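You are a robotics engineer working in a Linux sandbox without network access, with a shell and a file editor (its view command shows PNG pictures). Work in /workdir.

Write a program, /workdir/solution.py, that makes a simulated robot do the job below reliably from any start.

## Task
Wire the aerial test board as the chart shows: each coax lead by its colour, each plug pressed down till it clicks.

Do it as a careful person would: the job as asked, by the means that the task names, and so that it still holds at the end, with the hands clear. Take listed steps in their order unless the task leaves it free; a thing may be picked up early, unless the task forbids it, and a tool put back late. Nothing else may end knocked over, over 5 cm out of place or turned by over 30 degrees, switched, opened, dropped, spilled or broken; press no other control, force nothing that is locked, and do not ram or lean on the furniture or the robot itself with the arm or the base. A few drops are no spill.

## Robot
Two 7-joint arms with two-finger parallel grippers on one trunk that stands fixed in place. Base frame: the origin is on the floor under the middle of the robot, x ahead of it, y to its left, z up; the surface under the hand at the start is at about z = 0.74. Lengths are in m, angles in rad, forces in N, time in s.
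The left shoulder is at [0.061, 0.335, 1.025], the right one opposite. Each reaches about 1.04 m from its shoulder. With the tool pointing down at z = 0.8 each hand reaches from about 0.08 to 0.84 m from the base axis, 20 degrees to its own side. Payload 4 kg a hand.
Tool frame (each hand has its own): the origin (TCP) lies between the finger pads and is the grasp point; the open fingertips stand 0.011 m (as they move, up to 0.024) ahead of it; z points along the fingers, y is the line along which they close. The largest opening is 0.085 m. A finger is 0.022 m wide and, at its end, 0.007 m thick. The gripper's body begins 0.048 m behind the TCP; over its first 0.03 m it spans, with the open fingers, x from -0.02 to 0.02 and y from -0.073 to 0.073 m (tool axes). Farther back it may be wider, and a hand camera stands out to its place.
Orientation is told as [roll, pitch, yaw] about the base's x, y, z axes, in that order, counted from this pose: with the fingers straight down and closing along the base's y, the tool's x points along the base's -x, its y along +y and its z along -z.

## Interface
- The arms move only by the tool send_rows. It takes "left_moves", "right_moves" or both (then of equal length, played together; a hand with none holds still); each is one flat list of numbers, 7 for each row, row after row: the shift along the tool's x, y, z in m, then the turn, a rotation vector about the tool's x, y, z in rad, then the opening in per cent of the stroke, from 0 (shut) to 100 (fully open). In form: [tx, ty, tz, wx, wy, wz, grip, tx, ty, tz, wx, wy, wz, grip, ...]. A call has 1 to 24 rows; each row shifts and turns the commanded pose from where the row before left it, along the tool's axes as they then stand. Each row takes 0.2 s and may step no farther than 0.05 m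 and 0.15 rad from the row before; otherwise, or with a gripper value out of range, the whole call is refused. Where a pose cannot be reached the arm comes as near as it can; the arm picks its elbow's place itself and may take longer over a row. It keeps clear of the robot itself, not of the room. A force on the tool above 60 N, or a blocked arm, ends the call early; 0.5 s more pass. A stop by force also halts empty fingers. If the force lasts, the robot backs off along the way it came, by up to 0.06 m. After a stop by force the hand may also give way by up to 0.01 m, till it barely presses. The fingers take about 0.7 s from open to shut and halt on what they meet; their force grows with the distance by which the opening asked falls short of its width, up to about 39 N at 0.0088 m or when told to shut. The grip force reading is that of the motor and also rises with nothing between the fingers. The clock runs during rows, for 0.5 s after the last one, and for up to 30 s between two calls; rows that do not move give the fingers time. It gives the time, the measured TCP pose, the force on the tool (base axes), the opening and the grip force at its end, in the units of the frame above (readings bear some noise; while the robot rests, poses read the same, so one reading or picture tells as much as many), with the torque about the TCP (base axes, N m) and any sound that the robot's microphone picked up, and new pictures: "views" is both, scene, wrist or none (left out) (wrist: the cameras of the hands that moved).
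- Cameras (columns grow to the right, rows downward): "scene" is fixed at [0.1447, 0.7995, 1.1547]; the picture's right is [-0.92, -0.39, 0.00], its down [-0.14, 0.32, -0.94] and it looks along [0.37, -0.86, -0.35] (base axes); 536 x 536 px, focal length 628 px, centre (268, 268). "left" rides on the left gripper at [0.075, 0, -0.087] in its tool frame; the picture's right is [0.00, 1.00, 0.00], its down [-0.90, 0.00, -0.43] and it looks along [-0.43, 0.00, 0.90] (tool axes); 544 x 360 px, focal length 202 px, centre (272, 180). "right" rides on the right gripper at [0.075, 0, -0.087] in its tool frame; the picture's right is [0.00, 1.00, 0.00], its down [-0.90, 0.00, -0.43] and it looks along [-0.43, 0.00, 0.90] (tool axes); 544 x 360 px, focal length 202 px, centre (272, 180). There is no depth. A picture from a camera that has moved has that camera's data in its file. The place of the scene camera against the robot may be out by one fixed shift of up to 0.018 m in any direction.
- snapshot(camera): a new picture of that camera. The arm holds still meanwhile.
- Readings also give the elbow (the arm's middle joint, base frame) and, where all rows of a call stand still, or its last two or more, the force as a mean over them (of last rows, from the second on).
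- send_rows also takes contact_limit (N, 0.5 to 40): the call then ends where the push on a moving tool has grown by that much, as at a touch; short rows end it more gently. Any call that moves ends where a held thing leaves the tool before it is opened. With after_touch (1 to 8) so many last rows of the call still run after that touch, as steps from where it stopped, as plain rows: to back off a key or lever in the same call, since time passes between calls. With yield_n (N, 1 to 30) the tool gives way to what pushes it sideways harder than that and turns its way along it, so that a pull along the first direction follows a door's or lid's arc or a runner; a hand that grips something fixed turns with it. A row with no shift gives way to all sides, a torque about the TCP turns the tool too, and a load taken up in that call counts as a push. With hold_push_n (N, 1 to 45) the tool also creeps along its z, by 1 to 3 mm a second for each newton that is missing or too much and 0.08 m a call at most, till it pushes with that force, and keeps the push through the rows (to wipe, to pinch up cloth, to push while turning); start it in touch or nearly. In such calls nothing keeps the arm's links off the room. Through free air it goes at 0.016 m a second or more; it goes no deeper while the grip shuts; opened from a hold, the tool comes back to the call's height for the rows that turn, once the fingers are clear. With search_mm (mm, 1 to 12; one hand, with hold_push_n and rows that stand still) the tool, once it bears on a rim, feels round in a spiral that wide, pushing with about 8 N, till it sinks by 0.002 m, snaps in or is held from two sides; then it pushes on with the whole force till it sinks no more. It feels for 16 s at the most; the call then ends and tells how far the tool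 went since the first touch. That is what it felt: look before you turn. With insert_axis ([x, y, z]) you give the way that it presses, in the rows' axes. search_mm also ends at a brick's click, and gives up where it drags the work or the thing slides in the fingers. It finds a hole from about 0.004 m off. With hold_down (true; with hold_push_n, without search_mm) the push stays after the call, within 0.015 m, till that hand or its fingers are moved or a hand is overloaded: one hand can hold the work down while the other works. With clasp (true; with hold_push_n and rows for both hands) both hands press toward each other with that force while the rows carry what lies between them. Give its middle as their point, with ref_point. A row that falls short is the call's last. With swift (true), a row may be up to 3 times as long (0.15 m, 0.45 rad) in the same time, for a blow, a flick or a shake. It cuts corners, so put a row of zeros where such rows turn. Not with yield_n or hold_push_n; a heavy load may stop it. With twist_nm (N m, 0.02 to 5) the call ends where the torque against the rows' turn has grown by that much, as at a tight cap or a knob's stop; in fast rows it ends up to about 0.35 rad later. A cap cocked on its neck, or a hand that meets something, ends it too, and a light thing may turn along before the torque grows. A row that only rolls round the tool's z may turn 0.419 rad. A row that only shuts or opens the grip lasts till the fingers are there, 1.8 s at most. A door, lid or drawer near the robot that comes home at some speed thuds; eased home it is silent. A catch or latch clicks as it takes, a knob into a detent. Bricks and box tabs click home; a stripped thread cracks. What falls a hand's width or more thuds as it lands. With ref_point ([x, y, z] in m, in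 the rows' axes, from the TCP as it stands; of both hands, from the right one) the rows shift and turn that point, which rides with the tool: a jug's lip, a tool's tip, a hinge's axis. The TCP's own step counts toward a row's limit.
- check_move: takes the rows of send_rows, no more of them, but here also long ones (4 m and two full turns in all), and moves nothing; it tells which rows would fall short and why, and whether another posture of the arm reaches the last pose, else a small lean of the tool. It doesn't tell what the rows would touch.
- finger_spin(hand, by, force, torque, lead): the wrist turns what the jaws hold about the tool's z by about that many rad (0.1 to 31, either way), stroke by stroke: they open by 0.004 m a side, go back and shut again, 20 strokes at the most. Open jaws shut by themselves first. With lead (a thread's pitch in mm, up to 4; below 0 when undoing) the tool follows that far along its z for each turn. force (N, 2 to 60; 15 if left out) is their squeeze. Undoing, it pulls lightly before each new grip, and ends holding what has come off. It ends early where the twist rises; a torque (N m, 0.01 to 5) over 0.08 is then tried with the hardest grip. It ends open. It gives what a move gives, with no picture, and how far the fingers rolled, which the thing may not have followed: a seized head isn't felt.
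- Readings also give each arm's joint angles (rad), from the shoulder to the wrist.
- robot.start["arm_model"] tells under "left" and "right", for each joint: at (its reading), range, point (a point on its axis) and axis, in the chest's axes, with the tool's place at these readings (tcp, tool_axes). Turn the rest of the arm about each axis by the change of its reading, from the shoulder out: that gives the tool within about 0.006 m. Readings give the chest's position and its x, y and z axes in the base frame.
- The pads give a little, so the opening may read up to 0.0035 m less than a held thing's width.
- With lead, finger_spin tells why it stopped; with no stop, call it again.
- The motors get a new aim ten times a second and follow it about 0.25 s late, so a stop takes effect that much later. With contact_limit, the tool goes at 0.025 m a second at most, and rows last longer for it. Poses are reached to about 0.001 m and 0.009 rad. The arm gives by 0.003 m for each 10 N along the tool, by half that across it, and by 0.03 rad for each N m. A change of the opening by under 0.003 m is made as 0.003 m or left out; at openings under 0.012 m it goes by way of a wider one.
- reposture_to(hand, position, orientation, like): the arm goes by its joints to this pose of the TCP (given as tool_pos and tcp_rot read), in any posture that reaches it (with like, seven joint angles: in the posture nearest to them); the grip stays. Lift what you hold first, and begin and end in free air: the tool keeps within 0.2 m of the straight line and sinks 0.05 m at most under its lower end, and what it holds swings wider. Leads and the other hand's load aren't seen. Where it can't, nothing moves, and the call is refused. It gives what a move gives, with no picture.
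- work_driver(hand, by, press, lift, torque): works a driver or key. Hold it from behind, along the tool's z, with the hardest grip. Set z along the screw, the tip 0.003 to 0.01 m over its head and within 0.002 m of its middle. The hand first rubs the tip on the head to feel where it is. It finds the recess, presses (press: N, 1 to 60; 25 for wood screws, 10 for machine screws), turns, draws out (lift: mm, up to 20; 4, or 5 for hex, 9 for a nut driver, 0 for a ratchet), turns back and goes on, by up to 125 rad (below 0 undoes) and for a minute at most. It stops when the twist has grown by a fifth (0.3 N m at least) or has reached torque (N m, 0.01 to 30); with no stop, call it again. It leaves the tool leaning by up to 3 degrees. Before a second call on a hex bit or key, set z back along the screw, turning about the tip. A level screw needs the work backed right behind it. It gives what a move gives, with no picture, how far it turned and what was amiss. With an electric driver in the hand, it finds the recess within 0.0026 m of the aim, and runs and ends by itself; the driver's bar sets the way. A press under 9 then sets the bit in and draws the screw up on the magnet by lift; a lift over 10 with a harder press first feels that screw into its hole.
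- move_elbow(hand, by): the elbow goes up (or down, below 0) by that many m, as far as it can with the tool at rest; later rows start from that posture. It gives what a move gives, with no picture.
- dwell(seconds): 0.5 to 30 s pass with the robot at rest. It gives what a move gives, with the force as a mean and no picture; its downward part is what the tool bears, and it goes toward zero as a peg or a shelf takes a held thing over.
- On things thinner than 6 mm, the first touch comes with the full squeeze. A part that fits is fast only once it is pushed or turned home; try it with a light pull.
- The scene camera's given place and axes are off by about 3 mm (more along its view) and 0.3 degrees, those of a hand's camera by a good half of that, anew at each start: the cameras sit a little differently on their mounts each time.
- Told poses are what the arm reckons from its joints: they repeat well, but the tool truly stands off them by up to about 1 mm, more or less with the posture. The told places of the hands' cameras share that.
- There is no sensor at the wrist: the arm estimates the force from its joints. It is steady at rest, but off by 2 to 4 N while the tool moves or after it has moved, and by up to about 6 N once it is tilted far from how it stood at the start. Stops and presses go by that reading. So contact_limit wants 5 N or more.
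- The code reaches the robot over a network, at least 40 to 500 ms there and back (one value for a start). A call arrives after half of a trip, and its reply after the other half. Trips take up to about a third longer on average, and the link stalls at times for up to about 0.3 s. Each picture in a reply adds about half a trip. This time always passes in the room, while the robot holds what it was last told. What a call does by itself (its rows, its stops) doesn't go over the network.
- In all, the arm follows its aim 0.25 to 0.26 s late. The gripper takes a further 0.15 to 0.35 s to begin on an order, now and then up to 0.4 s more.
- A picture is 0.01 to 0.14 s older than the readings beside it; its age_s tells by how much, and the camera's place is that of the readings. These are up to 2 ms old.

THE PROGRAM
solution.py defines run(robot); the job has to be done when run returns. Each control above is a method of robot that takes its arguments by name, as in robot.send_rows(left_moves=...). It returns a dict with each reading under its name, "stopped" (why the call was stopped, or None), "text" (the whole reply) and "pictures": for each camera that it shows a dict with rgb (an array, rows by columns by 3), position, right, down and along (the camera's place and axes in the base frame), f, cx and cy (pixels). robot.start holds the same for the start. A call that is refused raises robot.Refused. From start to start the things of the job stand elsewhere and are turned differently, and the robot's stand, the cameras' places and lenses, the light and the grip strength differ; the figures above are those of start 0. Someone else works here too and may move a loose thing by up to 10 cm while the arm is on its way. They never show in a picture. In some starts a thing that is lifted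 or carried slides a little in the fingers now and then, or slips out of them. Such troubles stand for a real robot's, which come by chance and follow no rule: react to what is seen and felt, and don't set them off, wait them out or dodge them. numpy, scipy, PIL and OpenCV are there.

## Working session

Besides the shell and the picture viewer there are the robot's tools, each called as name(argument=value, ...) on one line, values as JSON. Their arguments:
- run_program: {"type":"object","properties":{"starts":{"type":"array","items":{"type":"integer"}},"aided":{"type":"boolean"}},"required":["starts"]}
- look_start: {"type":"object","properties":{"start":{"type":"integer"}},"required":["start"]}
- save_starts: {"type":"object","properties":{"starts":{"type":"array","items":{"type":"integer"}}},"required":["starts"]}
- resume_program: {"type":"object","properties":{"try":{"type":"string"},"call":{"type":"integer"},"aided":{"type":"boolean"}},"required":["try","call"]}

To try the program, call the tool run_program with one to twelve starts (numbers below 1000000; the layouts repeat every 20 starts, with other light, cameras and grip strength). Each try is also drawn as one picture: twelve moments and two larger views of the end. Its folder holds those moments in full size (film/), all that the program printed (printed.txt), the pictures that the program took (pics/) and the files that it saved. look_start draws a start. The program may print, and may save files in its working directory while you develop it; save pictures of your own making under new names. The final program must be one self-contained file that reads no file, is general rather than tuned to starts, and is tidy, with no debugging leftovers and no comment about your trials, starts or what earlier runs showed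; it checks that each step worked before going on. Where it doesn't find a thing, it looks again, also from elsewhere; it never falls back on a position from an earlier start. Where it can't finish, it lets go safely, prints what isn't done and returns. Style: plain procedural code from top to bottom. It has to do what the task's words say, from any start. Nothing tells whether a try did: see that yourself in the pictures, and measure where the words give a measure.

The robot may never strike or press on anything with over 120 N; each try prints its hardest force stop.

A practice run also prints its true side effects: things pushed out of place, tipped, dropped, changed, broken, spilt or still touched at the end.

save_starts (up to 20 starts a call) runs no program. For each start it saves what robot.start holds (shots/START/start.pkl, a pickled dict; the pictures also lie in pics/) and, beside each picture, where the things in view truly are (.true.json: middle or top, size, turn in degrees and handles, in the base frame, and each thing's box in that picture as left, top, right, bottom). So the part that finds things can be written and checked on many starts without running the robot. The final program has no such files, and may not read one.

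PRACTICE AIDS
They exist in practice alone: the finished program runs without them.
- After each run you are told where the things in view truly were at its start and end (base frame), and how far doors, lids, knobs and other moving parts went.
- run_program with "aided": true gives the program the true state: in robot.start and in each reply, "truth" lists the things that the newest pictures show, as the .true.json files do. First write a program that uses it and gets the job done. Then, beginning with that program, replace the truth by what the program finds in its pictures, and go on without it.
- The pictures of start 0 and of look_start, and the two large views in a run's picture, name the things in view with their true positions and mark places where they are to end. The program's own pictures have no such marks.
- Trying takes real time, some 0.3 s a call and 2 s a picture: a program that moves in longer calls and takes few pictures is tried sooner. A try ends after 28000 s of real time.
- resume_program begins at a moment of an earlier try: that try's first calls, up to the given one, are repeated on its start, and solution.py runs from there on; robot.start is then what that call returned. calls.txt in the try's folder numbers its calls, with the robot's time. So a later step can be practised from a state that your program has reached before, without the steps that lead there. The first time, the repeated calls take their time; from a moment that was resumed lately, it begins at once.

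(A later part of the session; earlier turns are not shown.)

```bash
cd /workdir; cat src/a_head.py src/b_see.py
```

```text
"""Wire the aerial test board as its chart shows.

The hand cameras find the board, the chart and the plugs.  A plug that lies flat is taken
with the hand leaning over its cord, so that a quarter turn of the wrist stands it upright.
The first plug of a lead goes in while the second is laid on a free part of the table, from
where it is fetched in turn.  A plug counts as home only when its click has been heard.

Lengths are in m and angles in rad.  A pose is a pair: position, matrix of the tool's axes.
A stance is a pose without roll, as an array: x, y, z, pitch, yaw.  A posture is seven joint
angles.  A stand is where a thing stands on the table: x, y, yaw.  The job holds all that is
known so far (see new_job).  A step that does not work raises RuntimeError, and the lead is
then looked for and tried afresh.
"""
from itertools import product
from types import SimpleNamespace

import cv2
import numpy as np
from scipy.optimize import least_squares, linear_sum_assignment
from scipy.spatial.distance import cdist
from scipy.spatial.transform import Rotation

HANDS = ("left", "right")
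AHEAD, LEFT, UP = np.eye(3)
TABLE, CEILING = 0.74, 1.6
WORK_MIDDLE, WORK_REACH = (0.45, 0.0, 0.0), (0.2, 0.3, 0.4)  # the range of stands in which the board is looked for

# The board in its own frame: u runs back from the front row of sockets, v to the left of its
# middle, and heights count from the table.
SOCKETS = {
    "amplifier IN": (0.0, 0.149, 0.044), "amplifier OUT": (0.0, 0.103, 0.044),
    "earth block IN": (0.0, 0.045, 0.036), "earth block OUT": (0.0, -0.001, 0.036),
    "splitter IN": (0.0, -0.0575, 0.040), "splitter OUT 1": (0.0, -0.1035, 0.040),
    "splitter OUT 2": (0.0, -0.1495, 0.040), "source OUT": (0.13, 0.130, 0.058),
    "meter A": (0.13, -0.0075, 0.058), "meter B": (0.13, -0.0575, 0.058),
}
BOXES = {  # u from, u to, v from, v to, height
    "plate": (-0.06, 0.19, -0.185, 0.185, 0.012), "source": (0.09, 0.17, 0.05, 0.16, 0.050),
    "meter": (0.09, 0.17, -0.159, 0.02, 0.050), "amplifier": (-0.032, 0.032, 0.082, 0.17, 0.036),
    "earth block": (-0.032, 0.032, -0.017, 0.062, 0.028), "splitter": (-0.032, 0.032, -0.17, -0.037, 0.032),
}
BOARD_PATCHES = (  # colour, u from, u to, v from, v to, height
    ("orange", 0.093, 0.167, -0.085, 0.017, 0.05), ("orange", 0.093, 0.099, -0.156, -0.09, 0.05),
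    ("azure", 0.093, 0.167, 0.053, 0.157, 0.05), ("wood", 0.05, 0.075, -0.18, 0.18, 0.012),
    ("wood", -0.057, -0.045, -0.18, 0.18, 0.012), ("plain", -0.09, -0.066, -0.18, 0.18, 0.0),
    ("plain", -0.028, 0.028, -0.165, -0.04, 0.032), ("plain", -0.028, 0.028, 0.085, 0.165, 0.036),
)
# The bench that the board is screwed to, in the board's frame.
FRONT_EDGE, BACK_WALL, RIGHT_WALL, LEFT_EDGE = -0.171, 0.5, -0.585, 0.65
BENCH_SPOTS = ((0, 0.35), (0, -0.33), (-0.08, 0), (0.1, 0), (0.15, 0.4), (0.15, -0.35), (-0.15, 0.3), (-0.15, -0.3))

# The chart: s runs up the leaning sheet and w to the left of its middle.
CHART_LEAN, CHART_LENGTH, CHART_HALF_WIDTH = np.radians(30), 0.308, 0.212
CHART_PATCHES = (  # colour, s from, s to, w from, w to
    ("orange", 0.173, 0.232, -0.169, 0.018), ("azure", 0.173, 0.232, 0.058, 0.171),
    ("plain", 0.24, 0.265, -0.2, 0.2), ("plain", 0.045, 0.062, -0.2, 0.2),
    ("plain", 0.17, 0.235, 0.025, 0.051), ("plain", 0.17, 0.235, 0.178, 0.205),
    ("plain", 0.17, 0.235, -0.205, -0.176), ("plain", 0.164, 0.166, -0.17, 0.13),
)

# A plug, measured back from its tip, as (from, to, radius): the metal pin, then the coloured parts.
PLUG_PARTS = ((0, 0.010, 0.0047), (0.010, 0.037, 0.0075), (0.037, 0.0395, 0.0058), (0.0395, 0.044, 0.0043),
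              (0.044, 0.049, 0.0034), (0.049, 0.056, 0.0025))
PLUG_RADIUS, PLUG_MIDDLE, PIN_LENGTH = 0.0075, 0.024, 0.010
SHOULDER = 0.016  # behind the plug's middle
NECK_HEIGHT, CATCH = 0.037, 0.005  # over its socket and over its seat, for a plug that stands in it unclicked

# Gripping.
GRIP_BACK, GRIP_DEPTH = 0.029, 0.0063  # the pads' lowest corner: behind the tip and under the axis
LEANS = np.radians([45, 38, 31])  # of the hand, from square to the plug toward its cord
SLIGHT_LEANS = np.radians([20, 8, -4])  # these serve only to move a plug to a better place
HOVER = 0.08  # how far before its grip the hand takes a close look at a plug
STEEP = np.radians(55)  # a plug that dips more than this is gripped from any side

# Carrying.  The second plug of a lead hangs from the first, and is set down on the way.
YAWS, BEARINGS = np.radians(np.arange(-135, 136, 15)), np.radians(np.arange(0, 360, 6))
HANG_HEIGHT, HANG_AHEAD, HANG_ASIDE = 0.30, 0.09, 0.045  # its tip: under the hand, ahead and toward the cord's bend
LANDING_RADIUS = 0.245  # how far from the first socket it is set down
RESTS = ((0.105, 0.75), (0.135, 0.95), (0.17, 0.5))  # how near to that socket the cord may draw it, and how twisted

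# Pressing, in the hand's direction.
PUSH_OFFSETS = (-0.002, 0.0015, -0.0055)  # ahead
SWAYS = ((-0.004, 0), (0.005, 0), (0.004, 0.002), (-0.005, 0.002), (-0.004, -0.002), (0.005, -0.002))  # ahead, aside

# Colours.
TABLE_TINT = (1.065, 1.015, 0.92)  # red, green and blue of the grey table, before a camera's own cast
HUES = {"red": (-15, 17), "yellow": (41, 70), "green": (95, 165), "blue": (217, 248), "purple": (258, 330)}

# What the open fingers hide in a hand's picture: the outline's left half, in pixels.
FINGER_OUTLINE = ((0, 360), (0, 325), (60, 270), (118, 255), (148, 228), (164, 202), (209, 202),
                  (208, 248), (192, 288), (205, 303), (272, 303), (272, 360))

# The hand behind its pads, as balls in the tool frame: x, y, z, radius.
HAND_BALLS = np.array([(x, side * y, z, radius) for x, y, z, radius in (
    (0, 0.026, -0.024, 0.017), (0, 0.038, -0.046, 0.02), (0, 0.05, -0.068, 0.022), (0, 0, -0.085, 0.04),
    (0, 0, -0.125, 0.04), (0.085, 0, -0.1, 0.023), (-0.04, 0.015, -0.103, 0.024), (0.063, 0.027, -0.161, 0.029),
    (0, 0, -0.18, 0.05), (0, 0, -0.24, 0.05), (0, 0, -0.31, 0.055)) for side in ((1, -1) if y else (1,))])
FINGER_CORNER, CAMERA = np.array([-0.011, 0.0, 0.0238]), np.array([0.075, 0.0, -0.087])
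STROKE = 0.085
TRUNK_BALLS = np.array([(-0.03, 0, z, 0.05) for z in np.arange(0.78, 1.6, 0.08)]
                       + [(0.06, y, z, 0.055) for y in (0.33, -0.33) for z in np.arange(0.78, 1.04, 0.06)])
REST = {"left": np.array([0.28, 0.40, 1.17, 0, 0]), "right": np.array([0.28, -0.36, 1.17, 0, 0])}


# ---------------------------------------------------------------- geometry

def unit(vector):
    return vector / np.linalg.norm(vector, axis=-1, keepdims=True)


def heading(angle):
    return np.array([np.cos(angle), np.sin(angle), 0.0])


def bearing(vector):
    return np.arctan2(vector[1], vector[0])


def wrap(angle):
    return (angle + np.pi) % (2 * np.pi) - np.pi


def distance_to(places, points):
    """The least distance, seen from above, between some places and some points."""
    return cdist(np.atleast_2d(places)[:, :2], points[:, :2]).min(initial=1.0)


def turned(axis, angle):
    """Rotation matrices about a unit axis, for one angle or an array of them."""
    return Rotation.from_rotvec(np.multiply.outer(angle, axis)).as_matrix()


def turn_between(axes, other):
    """The rotation vector, in the first set of axes, that leads to the second."""
    return Rotation.from_matrix(axes.T @ other).as_rotvec()


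def tool_axes(roll, pitch, yaw):
    return Rotation.from_euler("xyz", [roll, pitch, yaw]).as_matrix() @ np.diag([-1.0, 1.0, -1.0])


def tool_angles(axes):
    return Rotation.from_matrix(axes @ np.diag([-1.0, 1.0, -1.0])).as_euler("xyz")


def to_base(stand, points):
    """Points of a thing that stands on the table at (x, y, yaw), in the base frame."""
    return np.asarray(points) @ turned(UP, stand[2]).T + [stand[0], stand[1], TABLE]


def from_base(stand, points):
    return (np.asarray(points) - [stand[0], stand[1], TABLE]) @ turned(UP, stand[2])


def on_sheet(s, w):
    """A point of the chart's sheet in the chart's frame."""
    return np.stack([s * np.sin(CHART_LEAN), w, s * np.cos(CHART_LEAN)], -1)


def socket_top(job, name):
    return to_base(job.board, SOCKETS[name])


def seated_middle(job, name):
    return socket_top(job, name) + (PLUG_MIDDLE - PIN_LENGTH) * UP


def pose_of(stance):
    return stance[:3], tool_axes(0, *stance[3:])


def shifted(stance, shift):
    return stance + np.r_[shift, 0, 0]


def route(corners, step=0.03):
    """Stances at even steps along the straight ways from corner to corner."""
    stances = [corners[0]]
    for start, end in zip(corners, corners[1:]):
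        length = max(np.linalg.norm(end[:3] - start[:3]), 0.2 * np.linalg.norm(end[3:] - start[3:]))
        stances += list(np.linspace(start, end, 2 + int(length / step))[1:])
    return np.array(stances)


# ---------------------------------------------------------------- pictures

def ramp(value, low, high):
    """0 at low, 1 at high, and level beyond both."""
    return np.clip((value - low) / (high - low), 0, 1)


def develop(picture):
    """A hand's picture, white-balanced on the table and split into hue, saturation and brightness."""
    rgb = picture["rgb"].astype(np.float32) / 255
    height, width = rgb.shape[:2]
    clear = np.ones((height, width), np.uint8)
    outline = np.array(FINGER_OUTLINE, np.int32)
    cv2.fillPoly(clear, [outline], 0)
    cv2.fillPoly(clear, [outline * [-1, 1] + [width, 0]], 0)
    lit = rgb[(rgb.max(2) > 0.2) & (rgb.max(2) < 0.9) & (clear > 0)]
    tints, cast = lit / lit.mean(1, keepdims=True), np.float32(TABLE_TINT)
    for reach in (0.13, 0.08, 0.06):
        grey = np.linalg.norm(tints - cast, axis=1) < reach
        if grey.sum() > 2000:
            cast = np.median(tints[grey], 0)
    rgb = np.where(rgb > 0.98, (rgb / cast).max(2, keepdims=True), rgb / cast)
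    hue, saturation, brightness = cv2.split(cv2.cvtColor(cv2.GaussianBlur(rgb, (0, 0), 0.5), cv2.COLOR_RGB2HSV))
    hue -= (hue < 75) * 14.5 * (brightness - 0.65)  # the camera makes bright warm colours yellower
    axes = np.stack([picture["right"], picture["down"], picture["along"]], 1)
    return SimpleNamespace(hue=hue, saturation=saturation, brightness=brightness, grey=rgb.mean(2),
                           clear=clear.astype(np.float32), eye=np.array(picture["position"]), axes=axes,
                           f=picture["f"], centre=np.array([picture["cx"], picture["cy"]]) - 0.5)


def remounted(view, mount):
    """The view with its camera shifted and turned by the six numbers of a mounting error."""
    place = {"eye": view.eye + view.axes @ mount[:3], "axes": view.axes @ Rotation.from_rotvec(mount[3:]).as_matrix()}
    return SimpleNamespace(**{**vars(view), **place})


def project(view, points):
    local = (points - view.eye) @ view.axes
    return view.centre + view.f * local[..., :2] / np.maximum(local[..., 2:], 1e-3)


def rays(view, pixels):
    flat = (pixels - view.centre) / view.f
    return unit(np.concatenate([flat, np.ones_like(flat[..., :1])], -1) @ view.axes.T)


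def off_rays(view, ways, point):
    """How far a point lies from each of the rays."""
    return np.linalg.norm(np.cross(ways, point - view.eye), axis=1)


def at_height(view, pixels, height):
    """Where the pixels' rays come down to a height."""
    way = rays(view, pixels)
    return view.eye + way * (height - view.eye[2]) / np.minimum(way[..., 2:], -1e-3)


def sample(image, view, points):
    """The image's values where the points appear in it, and zero outside."""
    column, row = np.moveaxis(np.rint(np.clip(project(view, points), -1, 1e4)).astype(int), -1, 0)
    return np.pad(image, 1)[np.minimum(row, image.shape[0]) + 1, np.minimum(column, image.shape[1]) + 1]


def lead_mask(view, colour):
    """How surely each pixel has a lead's colour, from 0 to 1.  A glare inside that colour counts as it."""
    low, high = HUES[colour]
    hue = (view.hue - (low + high) / 2 + 180) % 360 - 180
    strength = view.saturation * (1 + ramp(view.brightness, 0.85, 0.95))
    mask = ramp((high - low) / 2 - np.abs(hue), -1.5, 1.5) * ramp(strength, 0.15, 0.4)
    mask *= ramp(view.brightness, 0.05, 0.1)
    bridged = cv2.morphologyEx(mask, cv2.MORPH_CLOSE, np.ones((13, 13), np.uint8))
    return np.where((view.brightness > 0.97) & (view.saturation < 0.2), bridged, mask)


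def surface_masks(view):
    """The pixels that may belong to each of the surfaces that the board and the chart are known by."""
    warm = (view.hue > 15) & (view.hue < 46)
    return {"orange": warm & (view.saturation > 0.6),
            "wood": warm & (view.saturation > 0.22) & (view.saturation < 0.7),
            "azure": (view.hue > 190) & (view.hue < 220) & (view.saturation > 0.3),
            "plain": view.saturation < 0.25}


def patch_points(patch, step):
    """A grid over a patch given as (colour, from, to, from, to, ...)."""
    first, second = (np.linspace(low, high, 2 + int((high - low) / step)) for low, high in (patch[1:3], patch[3:5]))
    return [grid.ravel() for grid in np.meshgrid(first, second)]


def match_stand(views, pattern, middle, reach):
    """The stand (x, y, yaw) within reach of the middle at which a pattern of (colour, points)
    agrees best with the views, and that agreement, 1 at the most."""
    masks = [surface_masks(view) for view in views]
    weights = [1 if colour in ("orange", "azure") else 0.4 for colour, _ in pattern]
    best, steps = np.array(middle, float), np.array([0.012, 0.012, 0.09])
    for counts in (np.array(reach) // steps, (6, 6, 6), (6, 6, 6)):
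        xs, ys, yaws = (at + step * np.arange(-count, count + 1) for at, step, count in zip(best, steps, counts))
        shifts = np.stack([grid.ravel() for grid in np.meshgrid(xs, ys, [0.0])], -1)
        scores = np.zeros((len(yaws), len(shifts)))
        for row, yaw in zip(scores, yaws):
            for (colour, points), weight in zip(pattern, weights):
                where = to_base((0, 0, yaw), points) + shifts[:, None]
                seen = sum(sample(view.clear, view, where).mean(1) for view in views)
                agree = sum(sample(view.clear * mask[colour], view, where).mean(1) for view, mask in zip(views, masks))
                agree += 0.4 * (0.5 - seen).clip(0)  # what is out of view speaks neither for nor against
                row += np.log(agree / np.maximum(seen, 0.5) + 0.05) * weight
        row, column = np.unravel_index(scores.argmax(), scores.shape)
        best, steps = np.array([*shifts[column, :2], yaws[row]]), steps / 3
    return best, np.exp(scores.max() / sum(weights)) - 0.05


def match_board(views):
    pattern = []
    for patch in BOARD_PATCHES:
        u, v = patch_points(patch, 0.025)
        pattern.append((patch[0], np.stack([u, v, np.full_like(u, patch[5])], -1)))
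    return match_stand(views, pattern, WORK_MIDDLE, WORK_REACH)


def match_chart(views, middle, reach):
    pattern = [(patch[0], on_sheet(*patch_points(patch, 0.02))) for patch in CHART_PATCHES]
    return match_stand(views, pattern, middle, reach)


def socket_pixel(view, top):
    """Where the dark disc in a bright ring that tops a socket appears, near the given point; or None."""
    step, half, slack = 0.00025, 26, 32
    line = np.arange(-half - slack, half + slack + 1) * step
    grid = top + np.stack(np.meshgrid(line, line, [0.0]), -1)[:, :, 0]
    if sample(view.clear, view, grid[slack:-slack, slack:-slack]).min() == 0:
        return None
    pixels = project(view, grid).astype(np.float32)
    radius = np.hypot(*np.meshgrid(line[slack:-slack], line[slack:-slack])).astype(np.float32)
    patch = cv2.remap(view.grey, pixels[..., 0], pixels[..., 1], cv2.INTER_CUBIC)
    fit = np.nan_to_num(cv2.matchTemplate(patch, ramp(radius, 0.0042, 0.0052), cv2.TM_CCOEFF_NORMED,
                                          mask=np.float32(radius < 0.0062)), posinf=0)
    row, column = np.unravel_index(fit.argmax(), fit.shape)
    return pixels[row + half, column + half] if fit.max() > 0.8 else None


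def fit_board(board, views):
    """Refine the board's stand and both cameras' mounting errors on the sockets in (hand, view) pairs.

    Returns the stand, the errors and how many sightings of each hand agree with them."""
    guess = np.r_[board, np.zeros(12)]
    for _ in range(2):
        sightings = []
        for hand, view in views:
            first = 3 + 6 * HANDS.index(hand)
            for place in SOCKETS.values():
                pixel = socket_pixel(remounted(view, guess[first:first + 6]), to_base(guess[:3], place))
                if pixel is not None:
                    sightings.append((first, view, place, pixel))

        def misses(x):
            gaps = [project(remounted(view, x[first:first + 6]), to_base(x[:3], place)) - pixel
                    for first, view, place, pixel in sightings]
            return np.concatenate(gaps + [0.4 * x[3:] / np.tile([0.002] * 3 + [0.003] * 3, 2)])

        guess = least_squares(misses, guess, loss="cauchy", f_scale=0.7, x_scale=0.001).x
    close = np.hypot(*misses(guess)[:-12].reshape(-1, 2).T) < 1.2
    counts = [sum(ok and seen[0] == first for ok, seen in zip(close, sightings)) for first in (3, 9)]
    return guess[:3], dict(zip(HANDS, guess[3:].reshape(2, 6))), dict(zip(HANDS, counts))


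def read_wiring(view, chart):
    """The two sockets that the chart marks in each colour, or None where it is not plain to read."""
    names, colours = list(SOCKETS), list(HUES) * 2
    u, v, _ = np.array(list(SOCKETS.values())).T
    dots = np.stack([0.094 + 0.83 * u, 1.08 * v], -1)
    disc = 0.003 * np.array([(0, 0)] + [heading(eighth * np.pi / 4)[:2] for eighth in range(8)])
    masks = [lead_mask(view, colour) * view.clear for colour in colours]
    best, wiring = 0.6, None
    slips = np.linspace(-0.008, 0.008, 9)
    for slip in np.stack(np.meshgrid(slips, slips, [0, -0.03, 0.03]), -1).reshape(-1, 3):
        points = to_base(chart + slip, on_sheet(*np.moveaxis(dots[:, None] + disc, -1, 0)))
        shares = np.array([sample(mask, view, points).mean(1) for mask in masks])
        rows, columns = linear_sum_assignment(-shares)
        if shares[rows, columns].min() > best:
            best = shares[rows, columns].min()
            wiring = {colour: sorted(names[columns[row]] for row in rows if colours[row] == colour) for colour in HUES}
    return wiring


def plug_cover(middle, axis, eye, ways, blur, swell):
    """How far the coloured part of a plug, blurred and swollen by so much, covers each ray from the eye: 0 to 1."""
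    offset = middle - eye
    cos = ways @ axis
    sin = np.sqrt(np.maximum(1 - cos ** 2, 1e-4))
    beside = np.abs(np.cross(ways, axis) @ offset) / sin
    back = PLUG_MIDDLE - ((ways @ offset) * cos - offset @ axis) / sin ** 2
    start, end, radius = np.array(PLUG_PARTS).T[..., None]
    bulge = np.abs(cos) * np.sqrt(np.maximum(radius ** 2 - beside ** 2, 0))
    outside = np.maximum(beside - radius, np.maximum(start - back, back - end) * sin - bulge)
    outside = np.maximum(outside[1:].min(0), np.where(cos < 0, -outside[0], -1))
    return 0.5 - 0.5 * np.tanh((outside - swell) / blur)


def plug_axis(yaw, dip):
    return np.cos(dip) * heading(yaw) - np.sin(dip) * UP


def resting_height(dip):
    """The height of a plug's middle when it touches the table."""
    return TABLE + max((PLUG_MIDDLE - end) * np.sin(dip) + radius * abs(np.cos(dip))
                       for *ends, radius in PLUG_PARTS[:2] for end in ends)


def plug_window(view, mask, middle):
    """The rays near a plug's middle that the fingers leave clear, the mask's values there and a pixel's size."""
    size = np.linalg.norm(middle - view.eye) / view.f
    span = np.arange(-int(0.045 / size), int(0.045 / size) + 1)
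    pixels = np.stack(np.meshgrid(span, span), -1).reshape(-1, 2) + np.rint(project(view, middle)).astype(int)
    pixels = pixels[np.all((pixels >= 0) & (pixels < mask.shape[::-1]), 1)]
    ways = rays(view, pixels)
    keep = (off_rays(view, ways, middle) < 0.03) & (view.clear[pixels[:, 1], pixels[:, 0]] > 0)
    return ways[keep], mask[pixels[keep, 1], pixels[keep, 0]], size


def overlap(cover, near, mask):
    """The share that a plug's cover and the mask near it have in common."""
    return (cover * mask).sum() / (np.maximum(cover, mask * np.minimum(1, 2 * near)).sum() + 1e-6)


def plug_shift(view, colour, middle, axis):
    """How far toward its tip a plug stands from where it is expected, and its score there.

    The shoulder makes half of the score, since it catches the light when the barrel is in the shade."""
    ways, mask, size = plug_window(view, lead_mask(view, colour), middle)
    across, best = unit(np.cross(axis, middle - view.eye)), middle

    def score(place):
        cover, near = (plug_cover(place, axis, view.eye, ways, blur, 0.2 * size) for blur in (0.55 * size, 0.004))
        layers, shoulder = np.array([cover, near, mask]), off_rays(view, ways, place - SHOULDER * axis) < 0.0085
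        return (overlap(*layers) + overlap(*layers[:, shoulder])) / 2

    for shifts, asides in ((np.linspace(-0.014, 0.014, 15), np.linspace(-0.004, 0.004, 5)),
                           (np.linspace(-0.002, 0.002, 9), np.linspace(-0.001, 0.001, 3))):
        best = max([best + shift * axis + aside * across for shift, aside in product(shifts, asides)], key=score)
    return (best - middle) @ axis, score(best)


def fit_plug(views, masks, middle, starts):
    """Fit a plug to the masks near a point, trying each (yaw, dip) in starts.  Returns it, or None.

    The plug has a middle, an axis that points to its tip, and a score: its overlap with the masks."""
    windows = [(view.eye, *plug_window(view, mask, middle)) for view, mask in zip(views, masks)]
    if min(len(window[1]) for window in windows) < 50:
        return None

    def covers(x, blur):
        return [plug_cover(x[:3], plug_axis(*x[3:5]), eye, ways, max(blur, 0.55 * size), swell * size)
                for (eye, ways, _, size), swell in zip(windows, x[5:])]

    def misses(x, blur):
        sunk = max(0, resting_height(x[4]) - x[2])
        return np.concatenate([cover - window[2] for cover, window in zip(covers(x, blur), windows)]
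                              + [[sunk * 10000], (x[5:] - 0.2) * (30 if blur else 3)])

    scale = [0.001] * 3 + [0.05] * 2 + [0.5] * len(views)
    rough = [least_squares(misses, np.r_[middle, start, [0.2] * len(views)], args=(0.002,), x_scale=scale, max_nfev=12)
             for start in starts]
    fine = [least_squares(misses, fit.x, args=(0,), x_scale=scale, max_nfev=15)
            for fit in sorted(rough, key=lambda fit: fit.cost)[:2]]
    x = min(fine, key=lambda fit: fit.cost).x
    score = min(map(overlap, covers(x, 0), covers(x, 0.004), [window[2] for window in windows]))
    ends = x[:3] + np.outer([0.02, 0, -0.02], plug_axis(*x[3:5]))
    if min(sample(view.clear, view, ends).min() for view in views) == 0 or np.abs(x[5:]).max() > 1.5:
        return None
    if x[2] < TABLE + PLUG_RADIUS + 0.0015 and abs(x[4]) < 0.12:
        x[2], x[4] = TABLE + PLUG_RADIUS, 0
    return SimpleNamespace(middle=x[:3], axis=plug_axis(*x[3:5]), score=score, socket=None)


def over_board(job, view, pixels):
    """Which of the pixels show the board or lie in front of it."""
    over = np.zeros(len(pixels), bool)
    for u0, u1, v0, v1, top in BOXES.values():
        for height in (0, top / 2, top):
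            u, v, _ = from_base(job.board, at_height(view, pixels, TABLE + height)).T
            over |= (u > u0 - 0.003) & (u < u1 + 0.003) & (v > v0 - 0.003) & (v < v1 + 0.003)
    return over


def bench_mask(job, view, colour):
    """The lead's mask without the chart, the pale colours of board and floor, and what lies beyond the bench."""
    mask = lead_mask(view, colour) * view.clear
    pixels = np.stack([columns, rows], -1)
    u, v, _ = from_base(job.board, at_height(view, pixels, TABLE + 0.02)).T
    away = (u < FRONT_EDGE - 0.08) | (u > BACK_WALL) | (v < RIGHT_WALL) | (v > LEFT_EDGE)
    if colour in ("yellow", "blue"):
        away |= (over_board(job, view, pixels) | (u < FRONT_EDGE + 0.02)) & (view.saturation[rows, columns] < 0.45)
    for height in TABLE + np.array([0.03, 0.07, 0.11, 0.16, 0.22]):
        x, y, z = from_base(job.chart, at_height(view, pixels, height)).T
        away |= (x > z * np.tan(CHART_LEAN)) & (np.abs(y) < CHART_HALF_WIDTH - 0.015) & (view.eye[2] > height)
    mask[rows[away], columns[away]] = 0
    return mask


def thickness(mask):
    """Each pixel's distance from the edge of the mask, with glints filled in."""
    solid = cv2.morphologyEx(np.uint8(mask > 0.5), cv2.MORPH_CLOSE, np.ones((2, 2), np.uint8))
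    return cv2.distanceTransform(solid, cv2.DIST_L2, 5)


def find_plugs(job, views, colour):
    """The loose plugs of a colour that both views show, the clearest first."""
    masks = [bench_mask(job, view, colour) for view in views]
    depths = [thickness(mask) for mask in masks]
    rows, columns = np.nonzero(depths[0] >= 2)
    pixels = np.stack([columns, rows], -1)
    points = np.vstack([at_height(views[0], pixels, TABLE + height) for height in np.arange(PLUG_RADIUS, 0.1, 0.004)])
    radii = np.array([sample(depth, view, points) * ((points - view.eye) @ view.axes[:, 2]) / view.f
                      for view, depth in zip(views, depths)])
    likely = (radii.min(0) > 0.005) & (radii.max(0) < 0.0115)
    standing = [seated_middle(job, name) for name in job.seated & set(job.wiring[colour])]
    for middle in standing:
        likely &= np.linalg.norm(points - middle, axis=1) > 0.02
    points, merit = points[likely], (radii.min(0) - 0.03 * points[:, 2])[likely]
    plugs = []
    for _ in range(8):
        if len(points) == 0:
            break
        near = np.linalg.norm(points - points[merit.argmax()], axis=1) < 0.016
        level = near & (np.abs(points[:, 2] - points[merit.argmax(), 2]) < 0.001)
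        middle = points[level].mean(0)
        yaw = bearing(np.linalg.svd(points[level] - middle, full_matrices=False)[2][0])
        starts = [(yaw + quarter * np.pi / 2, 0) for quarter in range(4)] + [(yaw, 0.8), (yaw + np.pi, 0.8)]
        plug = fit_plug(views, masks, middle, starts)
        if (plug and plug.score > 0.6 and all(np.linalg.norm(plug.middle - other.middle) > 0.012 for other in plugs)
                and all(np.linalg.norm(plug.middle - other) > 0.035 for other in standing)):
            plugs.append(plug)
            near |= off_rays(views[0], unit(points - views[0].eye), plug.middle) < 0.012
        points, merit = points[~near], merit[~near]
    plugs.sort(key=lambda plug: -plug.score)
    return [plug for plug in plugs[:2 - len(standing)] if plug.score > plugs[0].score - 0.1]


def table_clutter(job, view, colour):
    """Points of a lead that lie on the table, as rows of x, y and the lead's thickness there."""
    depth = thickness(bench_mask(job, view, colour))
    rows, columns = np.nonzero(depth)
    pixels = np.stack([columns, rows], -1)
    points = at_height(view, pixels, TABLE + 0.005)
    widest = cv2.dilate(depth, np.ones((9, 9), np.uint8))[rows, columns]
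    points[:, 2] = 2 * widest * ((points - view.eye) @ view.axes[:, 2]) / view.f
    return points[~over_board(job, view, pixels)]
```

```bash
cd /workdir; cat src/c_arm.py
```

```text
# ---------------------------------------------------------------- the arms and the room around them

def other_hand(hand):
    return "left" if hand == "right" else "right"


def arm_model(start, hand):
    """An arm as three links that stand in line when all its joints read zero."""
    model = start["arm_model"][hand]
    points = np.vstack([model["point"], model["tcp"]]) + start["chest position"]
    axes = unit(np.vstack([model["axis"], model["tool_axes"]]))
    for joint in reversed(range(7)):
        undo = turned(axes[joint], -model["at"][joint])
        points[joint + 1:] = points[joint] + (points[joint + 1:] - points[joint]) @ undo.T
        axes[joint + 1:] = axes[joint + 1:] @ undo.T
    upper, fore, last = np.diff(points[1::2, 2])
    return SimpleNamespace(shoulder=np.r_[points[0, :2], points[1, 2]], upper=upper, fore=fore, last=last,
                           signs=np.rint(axes[:7, 1] + axes[:7, 2]), limits=np.array(model["range"]),
                           tool=Rotation.from_matrix(axes[7:].T).as_matrix())


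def arm_places(arm, postures):
    """Elbows, wrists, tool positions and tool axes for an array of postures."""
    angles = postures * arm.signs
    upper = Rotation.from_euler("ZYZ", angles[:, :3]).as_matrix()
    fore = upper @ turned(LEFT, angles[:, 3])
    axes = fore @ Rotation.from_euler("ZYZ", angles[:, 4:]).as_matrix() @ arm.tool
    elbows = arm.shoulder + arm.upper * upper[..., 2]
    wrists = elbows + arm.fore * fore[..., 2]
    return elbows, wrists, wrists + arm.last * axes[..., 2], axes


def ball_joint_angles(turns):
    """Both sets of angles about z, y and z that make up each of the rotation matrices."""
    angles = np.stack([np.arctan2(turns[:, 1, 2], turns[:, 0, 2]), np.arccos(np.clip(turns[:, 2, 2], -1, 1)),
                       np.arctan2(turns[:, 2, 1], -turns[:, 2, 0])], 1)
    return angles, angles * [1, -1, 1] + [np.pi, 0, np.pi]


def arm_postures(arm, pose):
    """Postures that give a pose, whatever the joint limits, with the elbow at steps round its circle."""
    span = pose[0] - arm.last * pose[1][:, 2] - arm.shoulder
    cos = (span @ span - arm.upper ** 2 - arm.fore ** 2) / (2 * arm.upper * arm.fore)
    bend = np.arccos(np.clip(cos, -1, 1))
    lead = np.arctan2(arm.fore * np.sin(bend), arm.upper + arm.fore * np.cos(bend))
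    along = unit(span)
    outward = turned(along, np.linspace(-1.9, 1.9, 39)) @ unit(UP - along * along[2])
    x, z = np.sin(lead) * along - np.cos(lead) * outward, np.cos(lead) * along + np.sin(lead) * outward
    upper = np.stack([x, np.cross(z, x), z], -1)
    wrist = (upper @ turned(LEFT, bend)).transpose(0, 2, 1) @ pose[1] @ arm.tool.T
    return wrap(arm.signs * np.vstack([np.c_[first, np.full(len(first), bend), last]
                                       for first in ball_joint_angles(upper) for last in ball_joint_angles(wrist)]))


def finger_balls(gap):
    """The pads at an opening, as balls in the tool frame."""
    return np.array([(end * x, side * (gap / 2 + radius), z, radius) for end in (1, -1) for side in (1, -1)
                     for x, z, radius in ((0.0075, 0.0203, 0.0035), (0.006, 0.011, 0.005), (0.004, -0.002, 0.0075))])


def carried(balls, positions, axes):
    """Balls of the tool frame in the base frame, for one pose or an array of them."""
    centres = positions[..., None, :] + balls[:, :3] @ np.swapaxes(axes, -1, -2)
    return np.concatenate([centres, np.broadcast_to(balls[:, 3:], centres[..., :1].shape)], -1)


def hand_balls(stances, gap=None):
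    """The hand at each of the stances, with its pads if their gap is given."""
    balls = HAND_BALLS if gap is None else np.vstack([HAND_BALLS, finger_balls(gap)])
    return np.array([carried(balls, *pose_of(stance)) for stance in stances])


def link_balls(arm, postures):
    """The upper arm and the forearm, for an array of postures."""
    elbows, wrists = arm_places(arm, postures)[:2]
    centres = np.concatenate([np.linspace(elbows, arm.shoulder, 5, axis=1)[:, :2],
                              np.linspace(elbows, wrists, 5, axis=1)[:, 1:4]], 1)
    return np.concatenate([centres, np.full(centres[..., :1].shape, 0.06)], -1)


def arm_balls(arm, postures):
    """The whole arm with its open hand, for an array of postures."""
    hand = np.vstack([HAND_BALLS, finger_balls(STROKE), [(0, side * 0.055, -0.03, 0.02) for side in (1, -1)]])
    return np.concatenate([link_balls(arm, postures), carried(hand, *arm_places(arm, postures)[2:])], 1)


def ball_gaps(balls, others):
    """For each ball, the distance to the nearest of the others."""
    gaps = (cdist(balls[..., :3].reshape(-1, 3), others[:, :3]) - others[:, 3]).min(1, initial=1.0)
    return gaps.reshape(balls.shape[:-1]) - balls[..., 3]


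def clearance(job, hand, balls):
    """For each set of balls, the least distance from anything solid; the other arm is at its rest."""
    u, v, z = np.moveaxis(from_base(job.board, balls[..., :3]), -1, 0)
    gaps = [z, BACK_WALL - u, v - RIGHT_WALL, np.maximum(LEFT_EDGE - v, z - 0.3)]
    for u0, u1, v0, v1, top in BOXES.values():
        gaps.append(np.sqrt((u - u.clip(u0, u1)) ** 2 + (v - v.clip(v0, v1)) ** 2 + (z - top).clip(0) ** 2))
    x, y, _ = np.moveaxis(from_base(job.chart, balls[..., :3]), -1, 0)
    gaps.append(np.max([z * np.sin(CHART_LEAN) - x * np.cos(CHART_LEAN), np.abs(y) - CHART_HALF_WIDTH,
                        z - CHART_LENGTH * np.cos(CHART_LEAN)], 0))
    standing = [(*(socket_top(job, name) + height * UP), PLUG_RADIUS)
                for name in job.seated for height in (0.006, 0.02, 0.034)]
    others = np.vstack([TRUNK_BALLS, job.idle[other_hand(hand)]] + standing)
    return np.minimum(np.min(gaps, 0) - balls[..., 3], ball_gaps(balls, others)).min(-1)


def arch(first, last, height, spread):
    """Balls along the arch that a cord stands in between two points, wider where its place is less sure."""
    angle = np.linspace(0, np.pi, 15)[:, None]
    centres = first + (last - first) * (1 - np.cos(angle)) / 2 + height * np.sin(angle) * UP
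    return np.c_[centres, 0.003 + spread * np.sin(angle)]


def wired_ends(job):
    """For each lead with both plugs in, the two points at which the cord leaves them."""
    return [[socket_top(job, name) + 0.04 * UP for name in ends]
            for ends in job.wiring.values() if job.seated.issuperset(ends)]


def cord_clearance(job, balls, loose=False):
    """For each set of balls, the least distance from the cords of wired leads and, if asked, of half-wired ones."""
    arches = [np.zeros((0, 4))] + [arch(*ends, 0.105, 0.017) for ends in wired_ends(job)]
    for colour, ends in job.wiring.items():
        if loose and len(job.seated.intersection(ends)) == 1 and job.hints[colour]:
            anchor = socket_top(job, *job.seated.intersection(ends))
            arches.append(arch(anchor + 0.04 * UP, job.hints[colour][0] + 0.03 * UP, 0.11, 0.03))
    return ball_gaps(balls, np.vstack(arches)).min(-1)


def crossing_cost(job, track):
    """What it costs to take a plug along a track that passes through the arch of a wired lead."""
    chords = np.vstack([np.zeros((0, 3))] + [np.linspace(*ends, 15) for ends in wired_ends(job)])
    return 6 * ramp(distance_to(track, chords), 0.035, 0.01)


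def free_postures(job, hand, stance):
    """The postures for a stance that keep off the joint limits and the room, and what each costs."""
    arm = job.arms[hand]
    postures = arm_postures(arm, pose_of(stance))
    slack = np.minimum(postures - arm.limits[:, 0], arm.limits[:, 1] - postures).min(1)
    postures, slack = postures[slack > 0.1], slack[slack > 0.1]
    if len(postures) == 0:
        return postures, slack
    gaps = clearance(job, hand, link_balls(arm, postures))
    straight = ramp(np.abs(postures[:, [1, 5]]), 0.35, 0).sum(1)
    costs = ramp(slack, 0.45, 0.1) ** 2 + ramp(gaps, 0.12, 0.03) ** 2 + straight ** 2
    return postures[gaps > 0.03], costs[gaps > 0.03]


def route_postures(job, hand, stances, unbroken):
    """The cheapest run of postures through the stances, with no leap in it; or None.

    If unbroken, the arm is at the first stance already; else it has yet to travel there."""
    layers, parents = [joints(job, hand)[None]], []
    totals = np.zeros(1)
    for stance in stances:
        postures, costs = free_postures(job, hand, stance)
        if len(postures) == 0:
            return None
        leaps = cdist(postures, layers[-1], "chebyshev")
        if parents or unbroken:
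            sums = totals + cdist(postures, layers[-1], "sqeuclidean") * 4 + np.where(leaps > 0.6, np.inf, 0)
        else:
            sums = totals + 2 * leaps ** 2
        totals = sums.min(1) + 0.3 * costs
        if np.isinf(totals.min()):
            return None
        layers.append(postures)
        parents.append(sums.argmin(1))
    index, run = totals.argmin(), []
    for postures, parent in zip(layers[::-1], parents[::-1]):
        run.append(postures[index])
        index = parent[index]
    return np.array(run[::-1])


# ---------------------------------------------------------------- moving

def joints(job, hand):
    return np.array(job.reply[hand + "_joint angles"])


def measured_pose(job, hand):
    return np.array(job.reply[hand + "_tool_pos"]), tool_axes(*job.reply[hand + "_tcp_rot"])


def listen(job, reply):
    """Count the clicks of plugs that go home and the pops of plugs that come out."""
    sounds = " ".join(line for line in reply["text"].splitlines() if line.startswith("heard"))
    job.clicks += sounds.count("snap")
    job.pops += sounds.count("pop")


def take_note(job, hand, reply, aim):
    """Keep a call's reply and the pose that the hand is now commanded to.  Returns whether it got to its aim."""
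    job.reply = reply
    listen(job, reply)
    arrived = aim is not None and not reply["stopped"] and np.linalg.norm(measured_pose(job, hand)[0] - aim[0]) < 0.012
    job.aims[hand] = aim if arrived else measured_pose(job, hand)
    return arrived


def send(job, hand, rows, gap, aim, **options):
    """Send rows of shifts and turns, with the fingers asked to a gap.  Returns whether the hand got to its aim."""
    moves = [float(value) for row in rows for value in (*row, np.clip(100 * gap / STROKE, 0, 100))]
    try:
        reply = job.robot.send_rows(**{hand + "_moves": moves}, **options)
    except job.robot.Refused as refusal:
        raise RuntimeError(f"a move of the {hand} hand was refused: {refusal}") from refusal
    return take_note(job, hand, reply, aim)


def move(job, hand, stance, gap, still=0, step=0.025, **options):
    """Go a short, straight way, then stand for some rows.  Returns whether the hand got there."""
    (position, axes), aim = job.aims[hand], pose_of(stance)
    shift, spin = aim[0] - position, turn_between(axes, aim[1])
    count = 1 + int(max(np.linalg.norm(shift) / step, np.linalg.norm(spin) / 0.12))
    rows = []
    for _ in range(count):
        rows.append(np.r_[axes.T @ shift, spin] / count)
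        axes = axes @ Rotation.from_rotvec(spin / count).as_matrix()
    rows += [np.zeros(6)] * still
    for first in range(0, len(rows), 24):
        arrived = send(job, hand, rows[first:first + 24], gap, aim, **options)
        if job.reply["stopped"]:
            break
    return arrived


def set_fingers(job, hand, gap, rows=3):
    """Ask the fingers to a gap and give them some rows of time.  Returns the gap that they reach."""
    send(job, hand, np.zeros((rows, 6)), gap, job.aims[hand])
    return job.reply[hand + "_finger_gap"]


def swing(job, hand, pose, posture):
    """Go to a pose by the joints.  Returns whether the robot found a way there."""
    try:
        reply = job.robot.reposture_to(hand=hand, position=pose[0].tolist(),
                                       orientation=tool_angles(pose[1]).tolist(), like=posture.tolist())
    except job.robot.Refused:
        return False
    take_note(job, hand, reply, pose)
    if reply["stopped"]:
        raise RuntimeError(f"the {hand} arm was stopped: {reply['stopped']}")
    return True


def joint_line(start, end, step):
    return np.linspace(start, end, 2 + int(np.abs(end - start).max() / step))


def way_flaws(job, hand, way):
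    """How much nearer than it should an empty hand comes to solid things, and to cords, on a way by the joints."""
    arm = job.arms[hand]
    line = np.vstack([joint_line(first, last, 0.05) for first, last in zip(way, way[1:])])
    balls, (elbows, _, positions, _) = arm_balls(arm, line), arm_places(arm, line)
    own = np.linalg.norm(np.linspace(arm.shoulder, elbows, 5) - positions, axis=2).min(0) - 0.15
    own = np.minimum(own, CEILING - positions[:, 2])
    from_ends = cdist(positions, positions[[0, -1]])
    return [max(0, (np.minimum(0.035, (gaps[[0, -1]] - 0.005 + 0.1 * from_ends).min(1)) - gaps).max())
            for gaps in (np.minimum(clearance(job, hand, balls), own), cord_clearance(job, balls, True))]


def free_way(job, hand, posture, attempt):
    """Postures that lead an empty hand to the given one, round what is in the way.  Each attempt takes another way."""
    arm, start, dice = job.arms[hand], joints(job, hand), np.random.default_rng(attempt)
    ways = [np.array([start, posture])] * (attempt < 2)
    for spread in np.linspace(0.1 + 0.1 * attempt, 0.9, 500):
        way = np.linspace(start, posture, dice.integers(3, 5))
        way[1:-1] += dice.normal(0, spread, 7) + dice.normal(0, spread / 2, way[1:-1].shape)
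        way[1:-1] = way[1:-1].clip(arm.limits[:, 0] + 0.15, arm.limits[:, 1] - 0.15)
        ways.append(way)
    best, least = None, np.inf
    for way in sorted(ways, key=lambda way: np.abs(np.diff(way, axis=0)).max(1).sum() + 0.3 * len(way)):
        solid, cords = way_flaws(job, hand, way)
        if solid < 0.01 and 3 * solid + cords < least:
            best, least = way, 3 * solid + cords
        if least == 0:
            break
    return best


def travel(job, hand, stance, posture):
    """Take an empty hand to a stance.  If the robot refuses a swing, try shorter ones and other ways."""
    for attempt in range(5):
        way = free_way(job, hand, posture, attempt)
        if way is not None:
            step = 0.5 if attempt else 1.1
            stops = np.vstack([joint_line(first, last, step)[1:] for first, last in zip(way, way[1:])])
            poses = list(zip(*arm_places(job.arms[hand], stops)[2:]))[:-1] + [pose_of(stance)]
            if all(swing(job, hand, pose, stop) for pose, stop in zip(poses, stops)):
                return
    raise RuntimeError(f"the {hand} arm has no free way")


def go_to(job, hand, stance):
    """Take an empty hand to a stance, in a good posture near the present one."""
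    postures, costs = free_postures(job, hand, stance)
    if len(postures) == 0:
        raise RuntimeError(f"the {hand} arm does not reach")
    leaps = np.abs(postures - joints(job, hand))
    travel(job, hand, stance, postures[(leaps.max(1) + 0.2 * leaps.sum(1) + 1.5 * costs).argmin()])


def follow(job, hand, corners):
    """Carry the hand from the first corner, where it is, along the others, in as few swings as keep near them.

    Where there is no swing, the hand goes on in rows."""
    arm, stances = job.arms[hand], route(corners)
    postures = route_postures(job, hand, stances, True)
    marks = np.array([(0, 0, 0.02, 0), (0.08, 0, -0.1, 0), (0, 0.07, -0.07, 0)])
    track = np.array([carried(marks, *pose_of(stance)).ravel() for stance in route(corners, 0.006)])

    def keeps_near(posture):
        places = arm_places(arm, joint_line(joints(job, hand), posture, 0.05))[2:]
        strays = cdist(carried(marks, *places).reshape(len(places[0]), -1), track).min(1)
        return strays.max() < 0.035 and np.abs(posture - joints(job, hand)).max() < 1.2

    while len(stances) > 1:
        far = 1
        while far < len(stances) - 1 and postures is not None and keeps_near(postures[far + 1]):
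            far += 1
        if postures is not None and swing(job, hand, pose_of(stances[far]), postures[far]):
            stances, postures = stances[far:], postures[far:]
        elif far > 1 and swing(job, hand, pose_of(stances[1]), postures[1]):
            stances, postures = stances[1:], postures[1:]
        elif move(job, hand, stances[1], 0):
            stances = stances[1:]
            postures = route_postures(job, hand, stances, True)
        else:
            raise RuntimeError(f"the {hand} arm cannot follow the way")


def rest(job, hand):
    """Bring a hand up to its own side, out of the other's way."""
    if np.linalg.norm(measured_pose(job, hand)[0] - REST[hand][:3]) > 0.01:
        go_to(job, hand, REST[hand])
    job.idle[hand] = arm_balls(job.arms[hand], joints(job, hand)[None])[0]


def snapshot(job, hand):
    reply = job.robot.snapshot(camera=hand)
    listen(job, reply)
    return remounted(develop(reply["pictures"][hand]), job.mounts[hand])


def look(job, hand, eye, pitch=0.0, yaw=0.0):
    """A view from this place of the camera, or from above it where the hand has no room there."""
    rest(job, other_hand(hand))
    for rise in (0, 0.03, 0.06, 0.1, 0.15):
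        stance = np.r_[eye + rise * UP - tool_axes(0, pitch, yaw) @ CAMERA, pitch, yaw]
        balls = hand_balls([stance], STROKE)[0]
        if clearance(job, hand, balls) > 0.03 and cord_clearance(job, balls, True) > 0.03:
            break
    else:
        raise RuntimeError(f"the {hand} hand has no room to look")
    go_to(job, hand, stance)
    return snapshot(job, hand)
```

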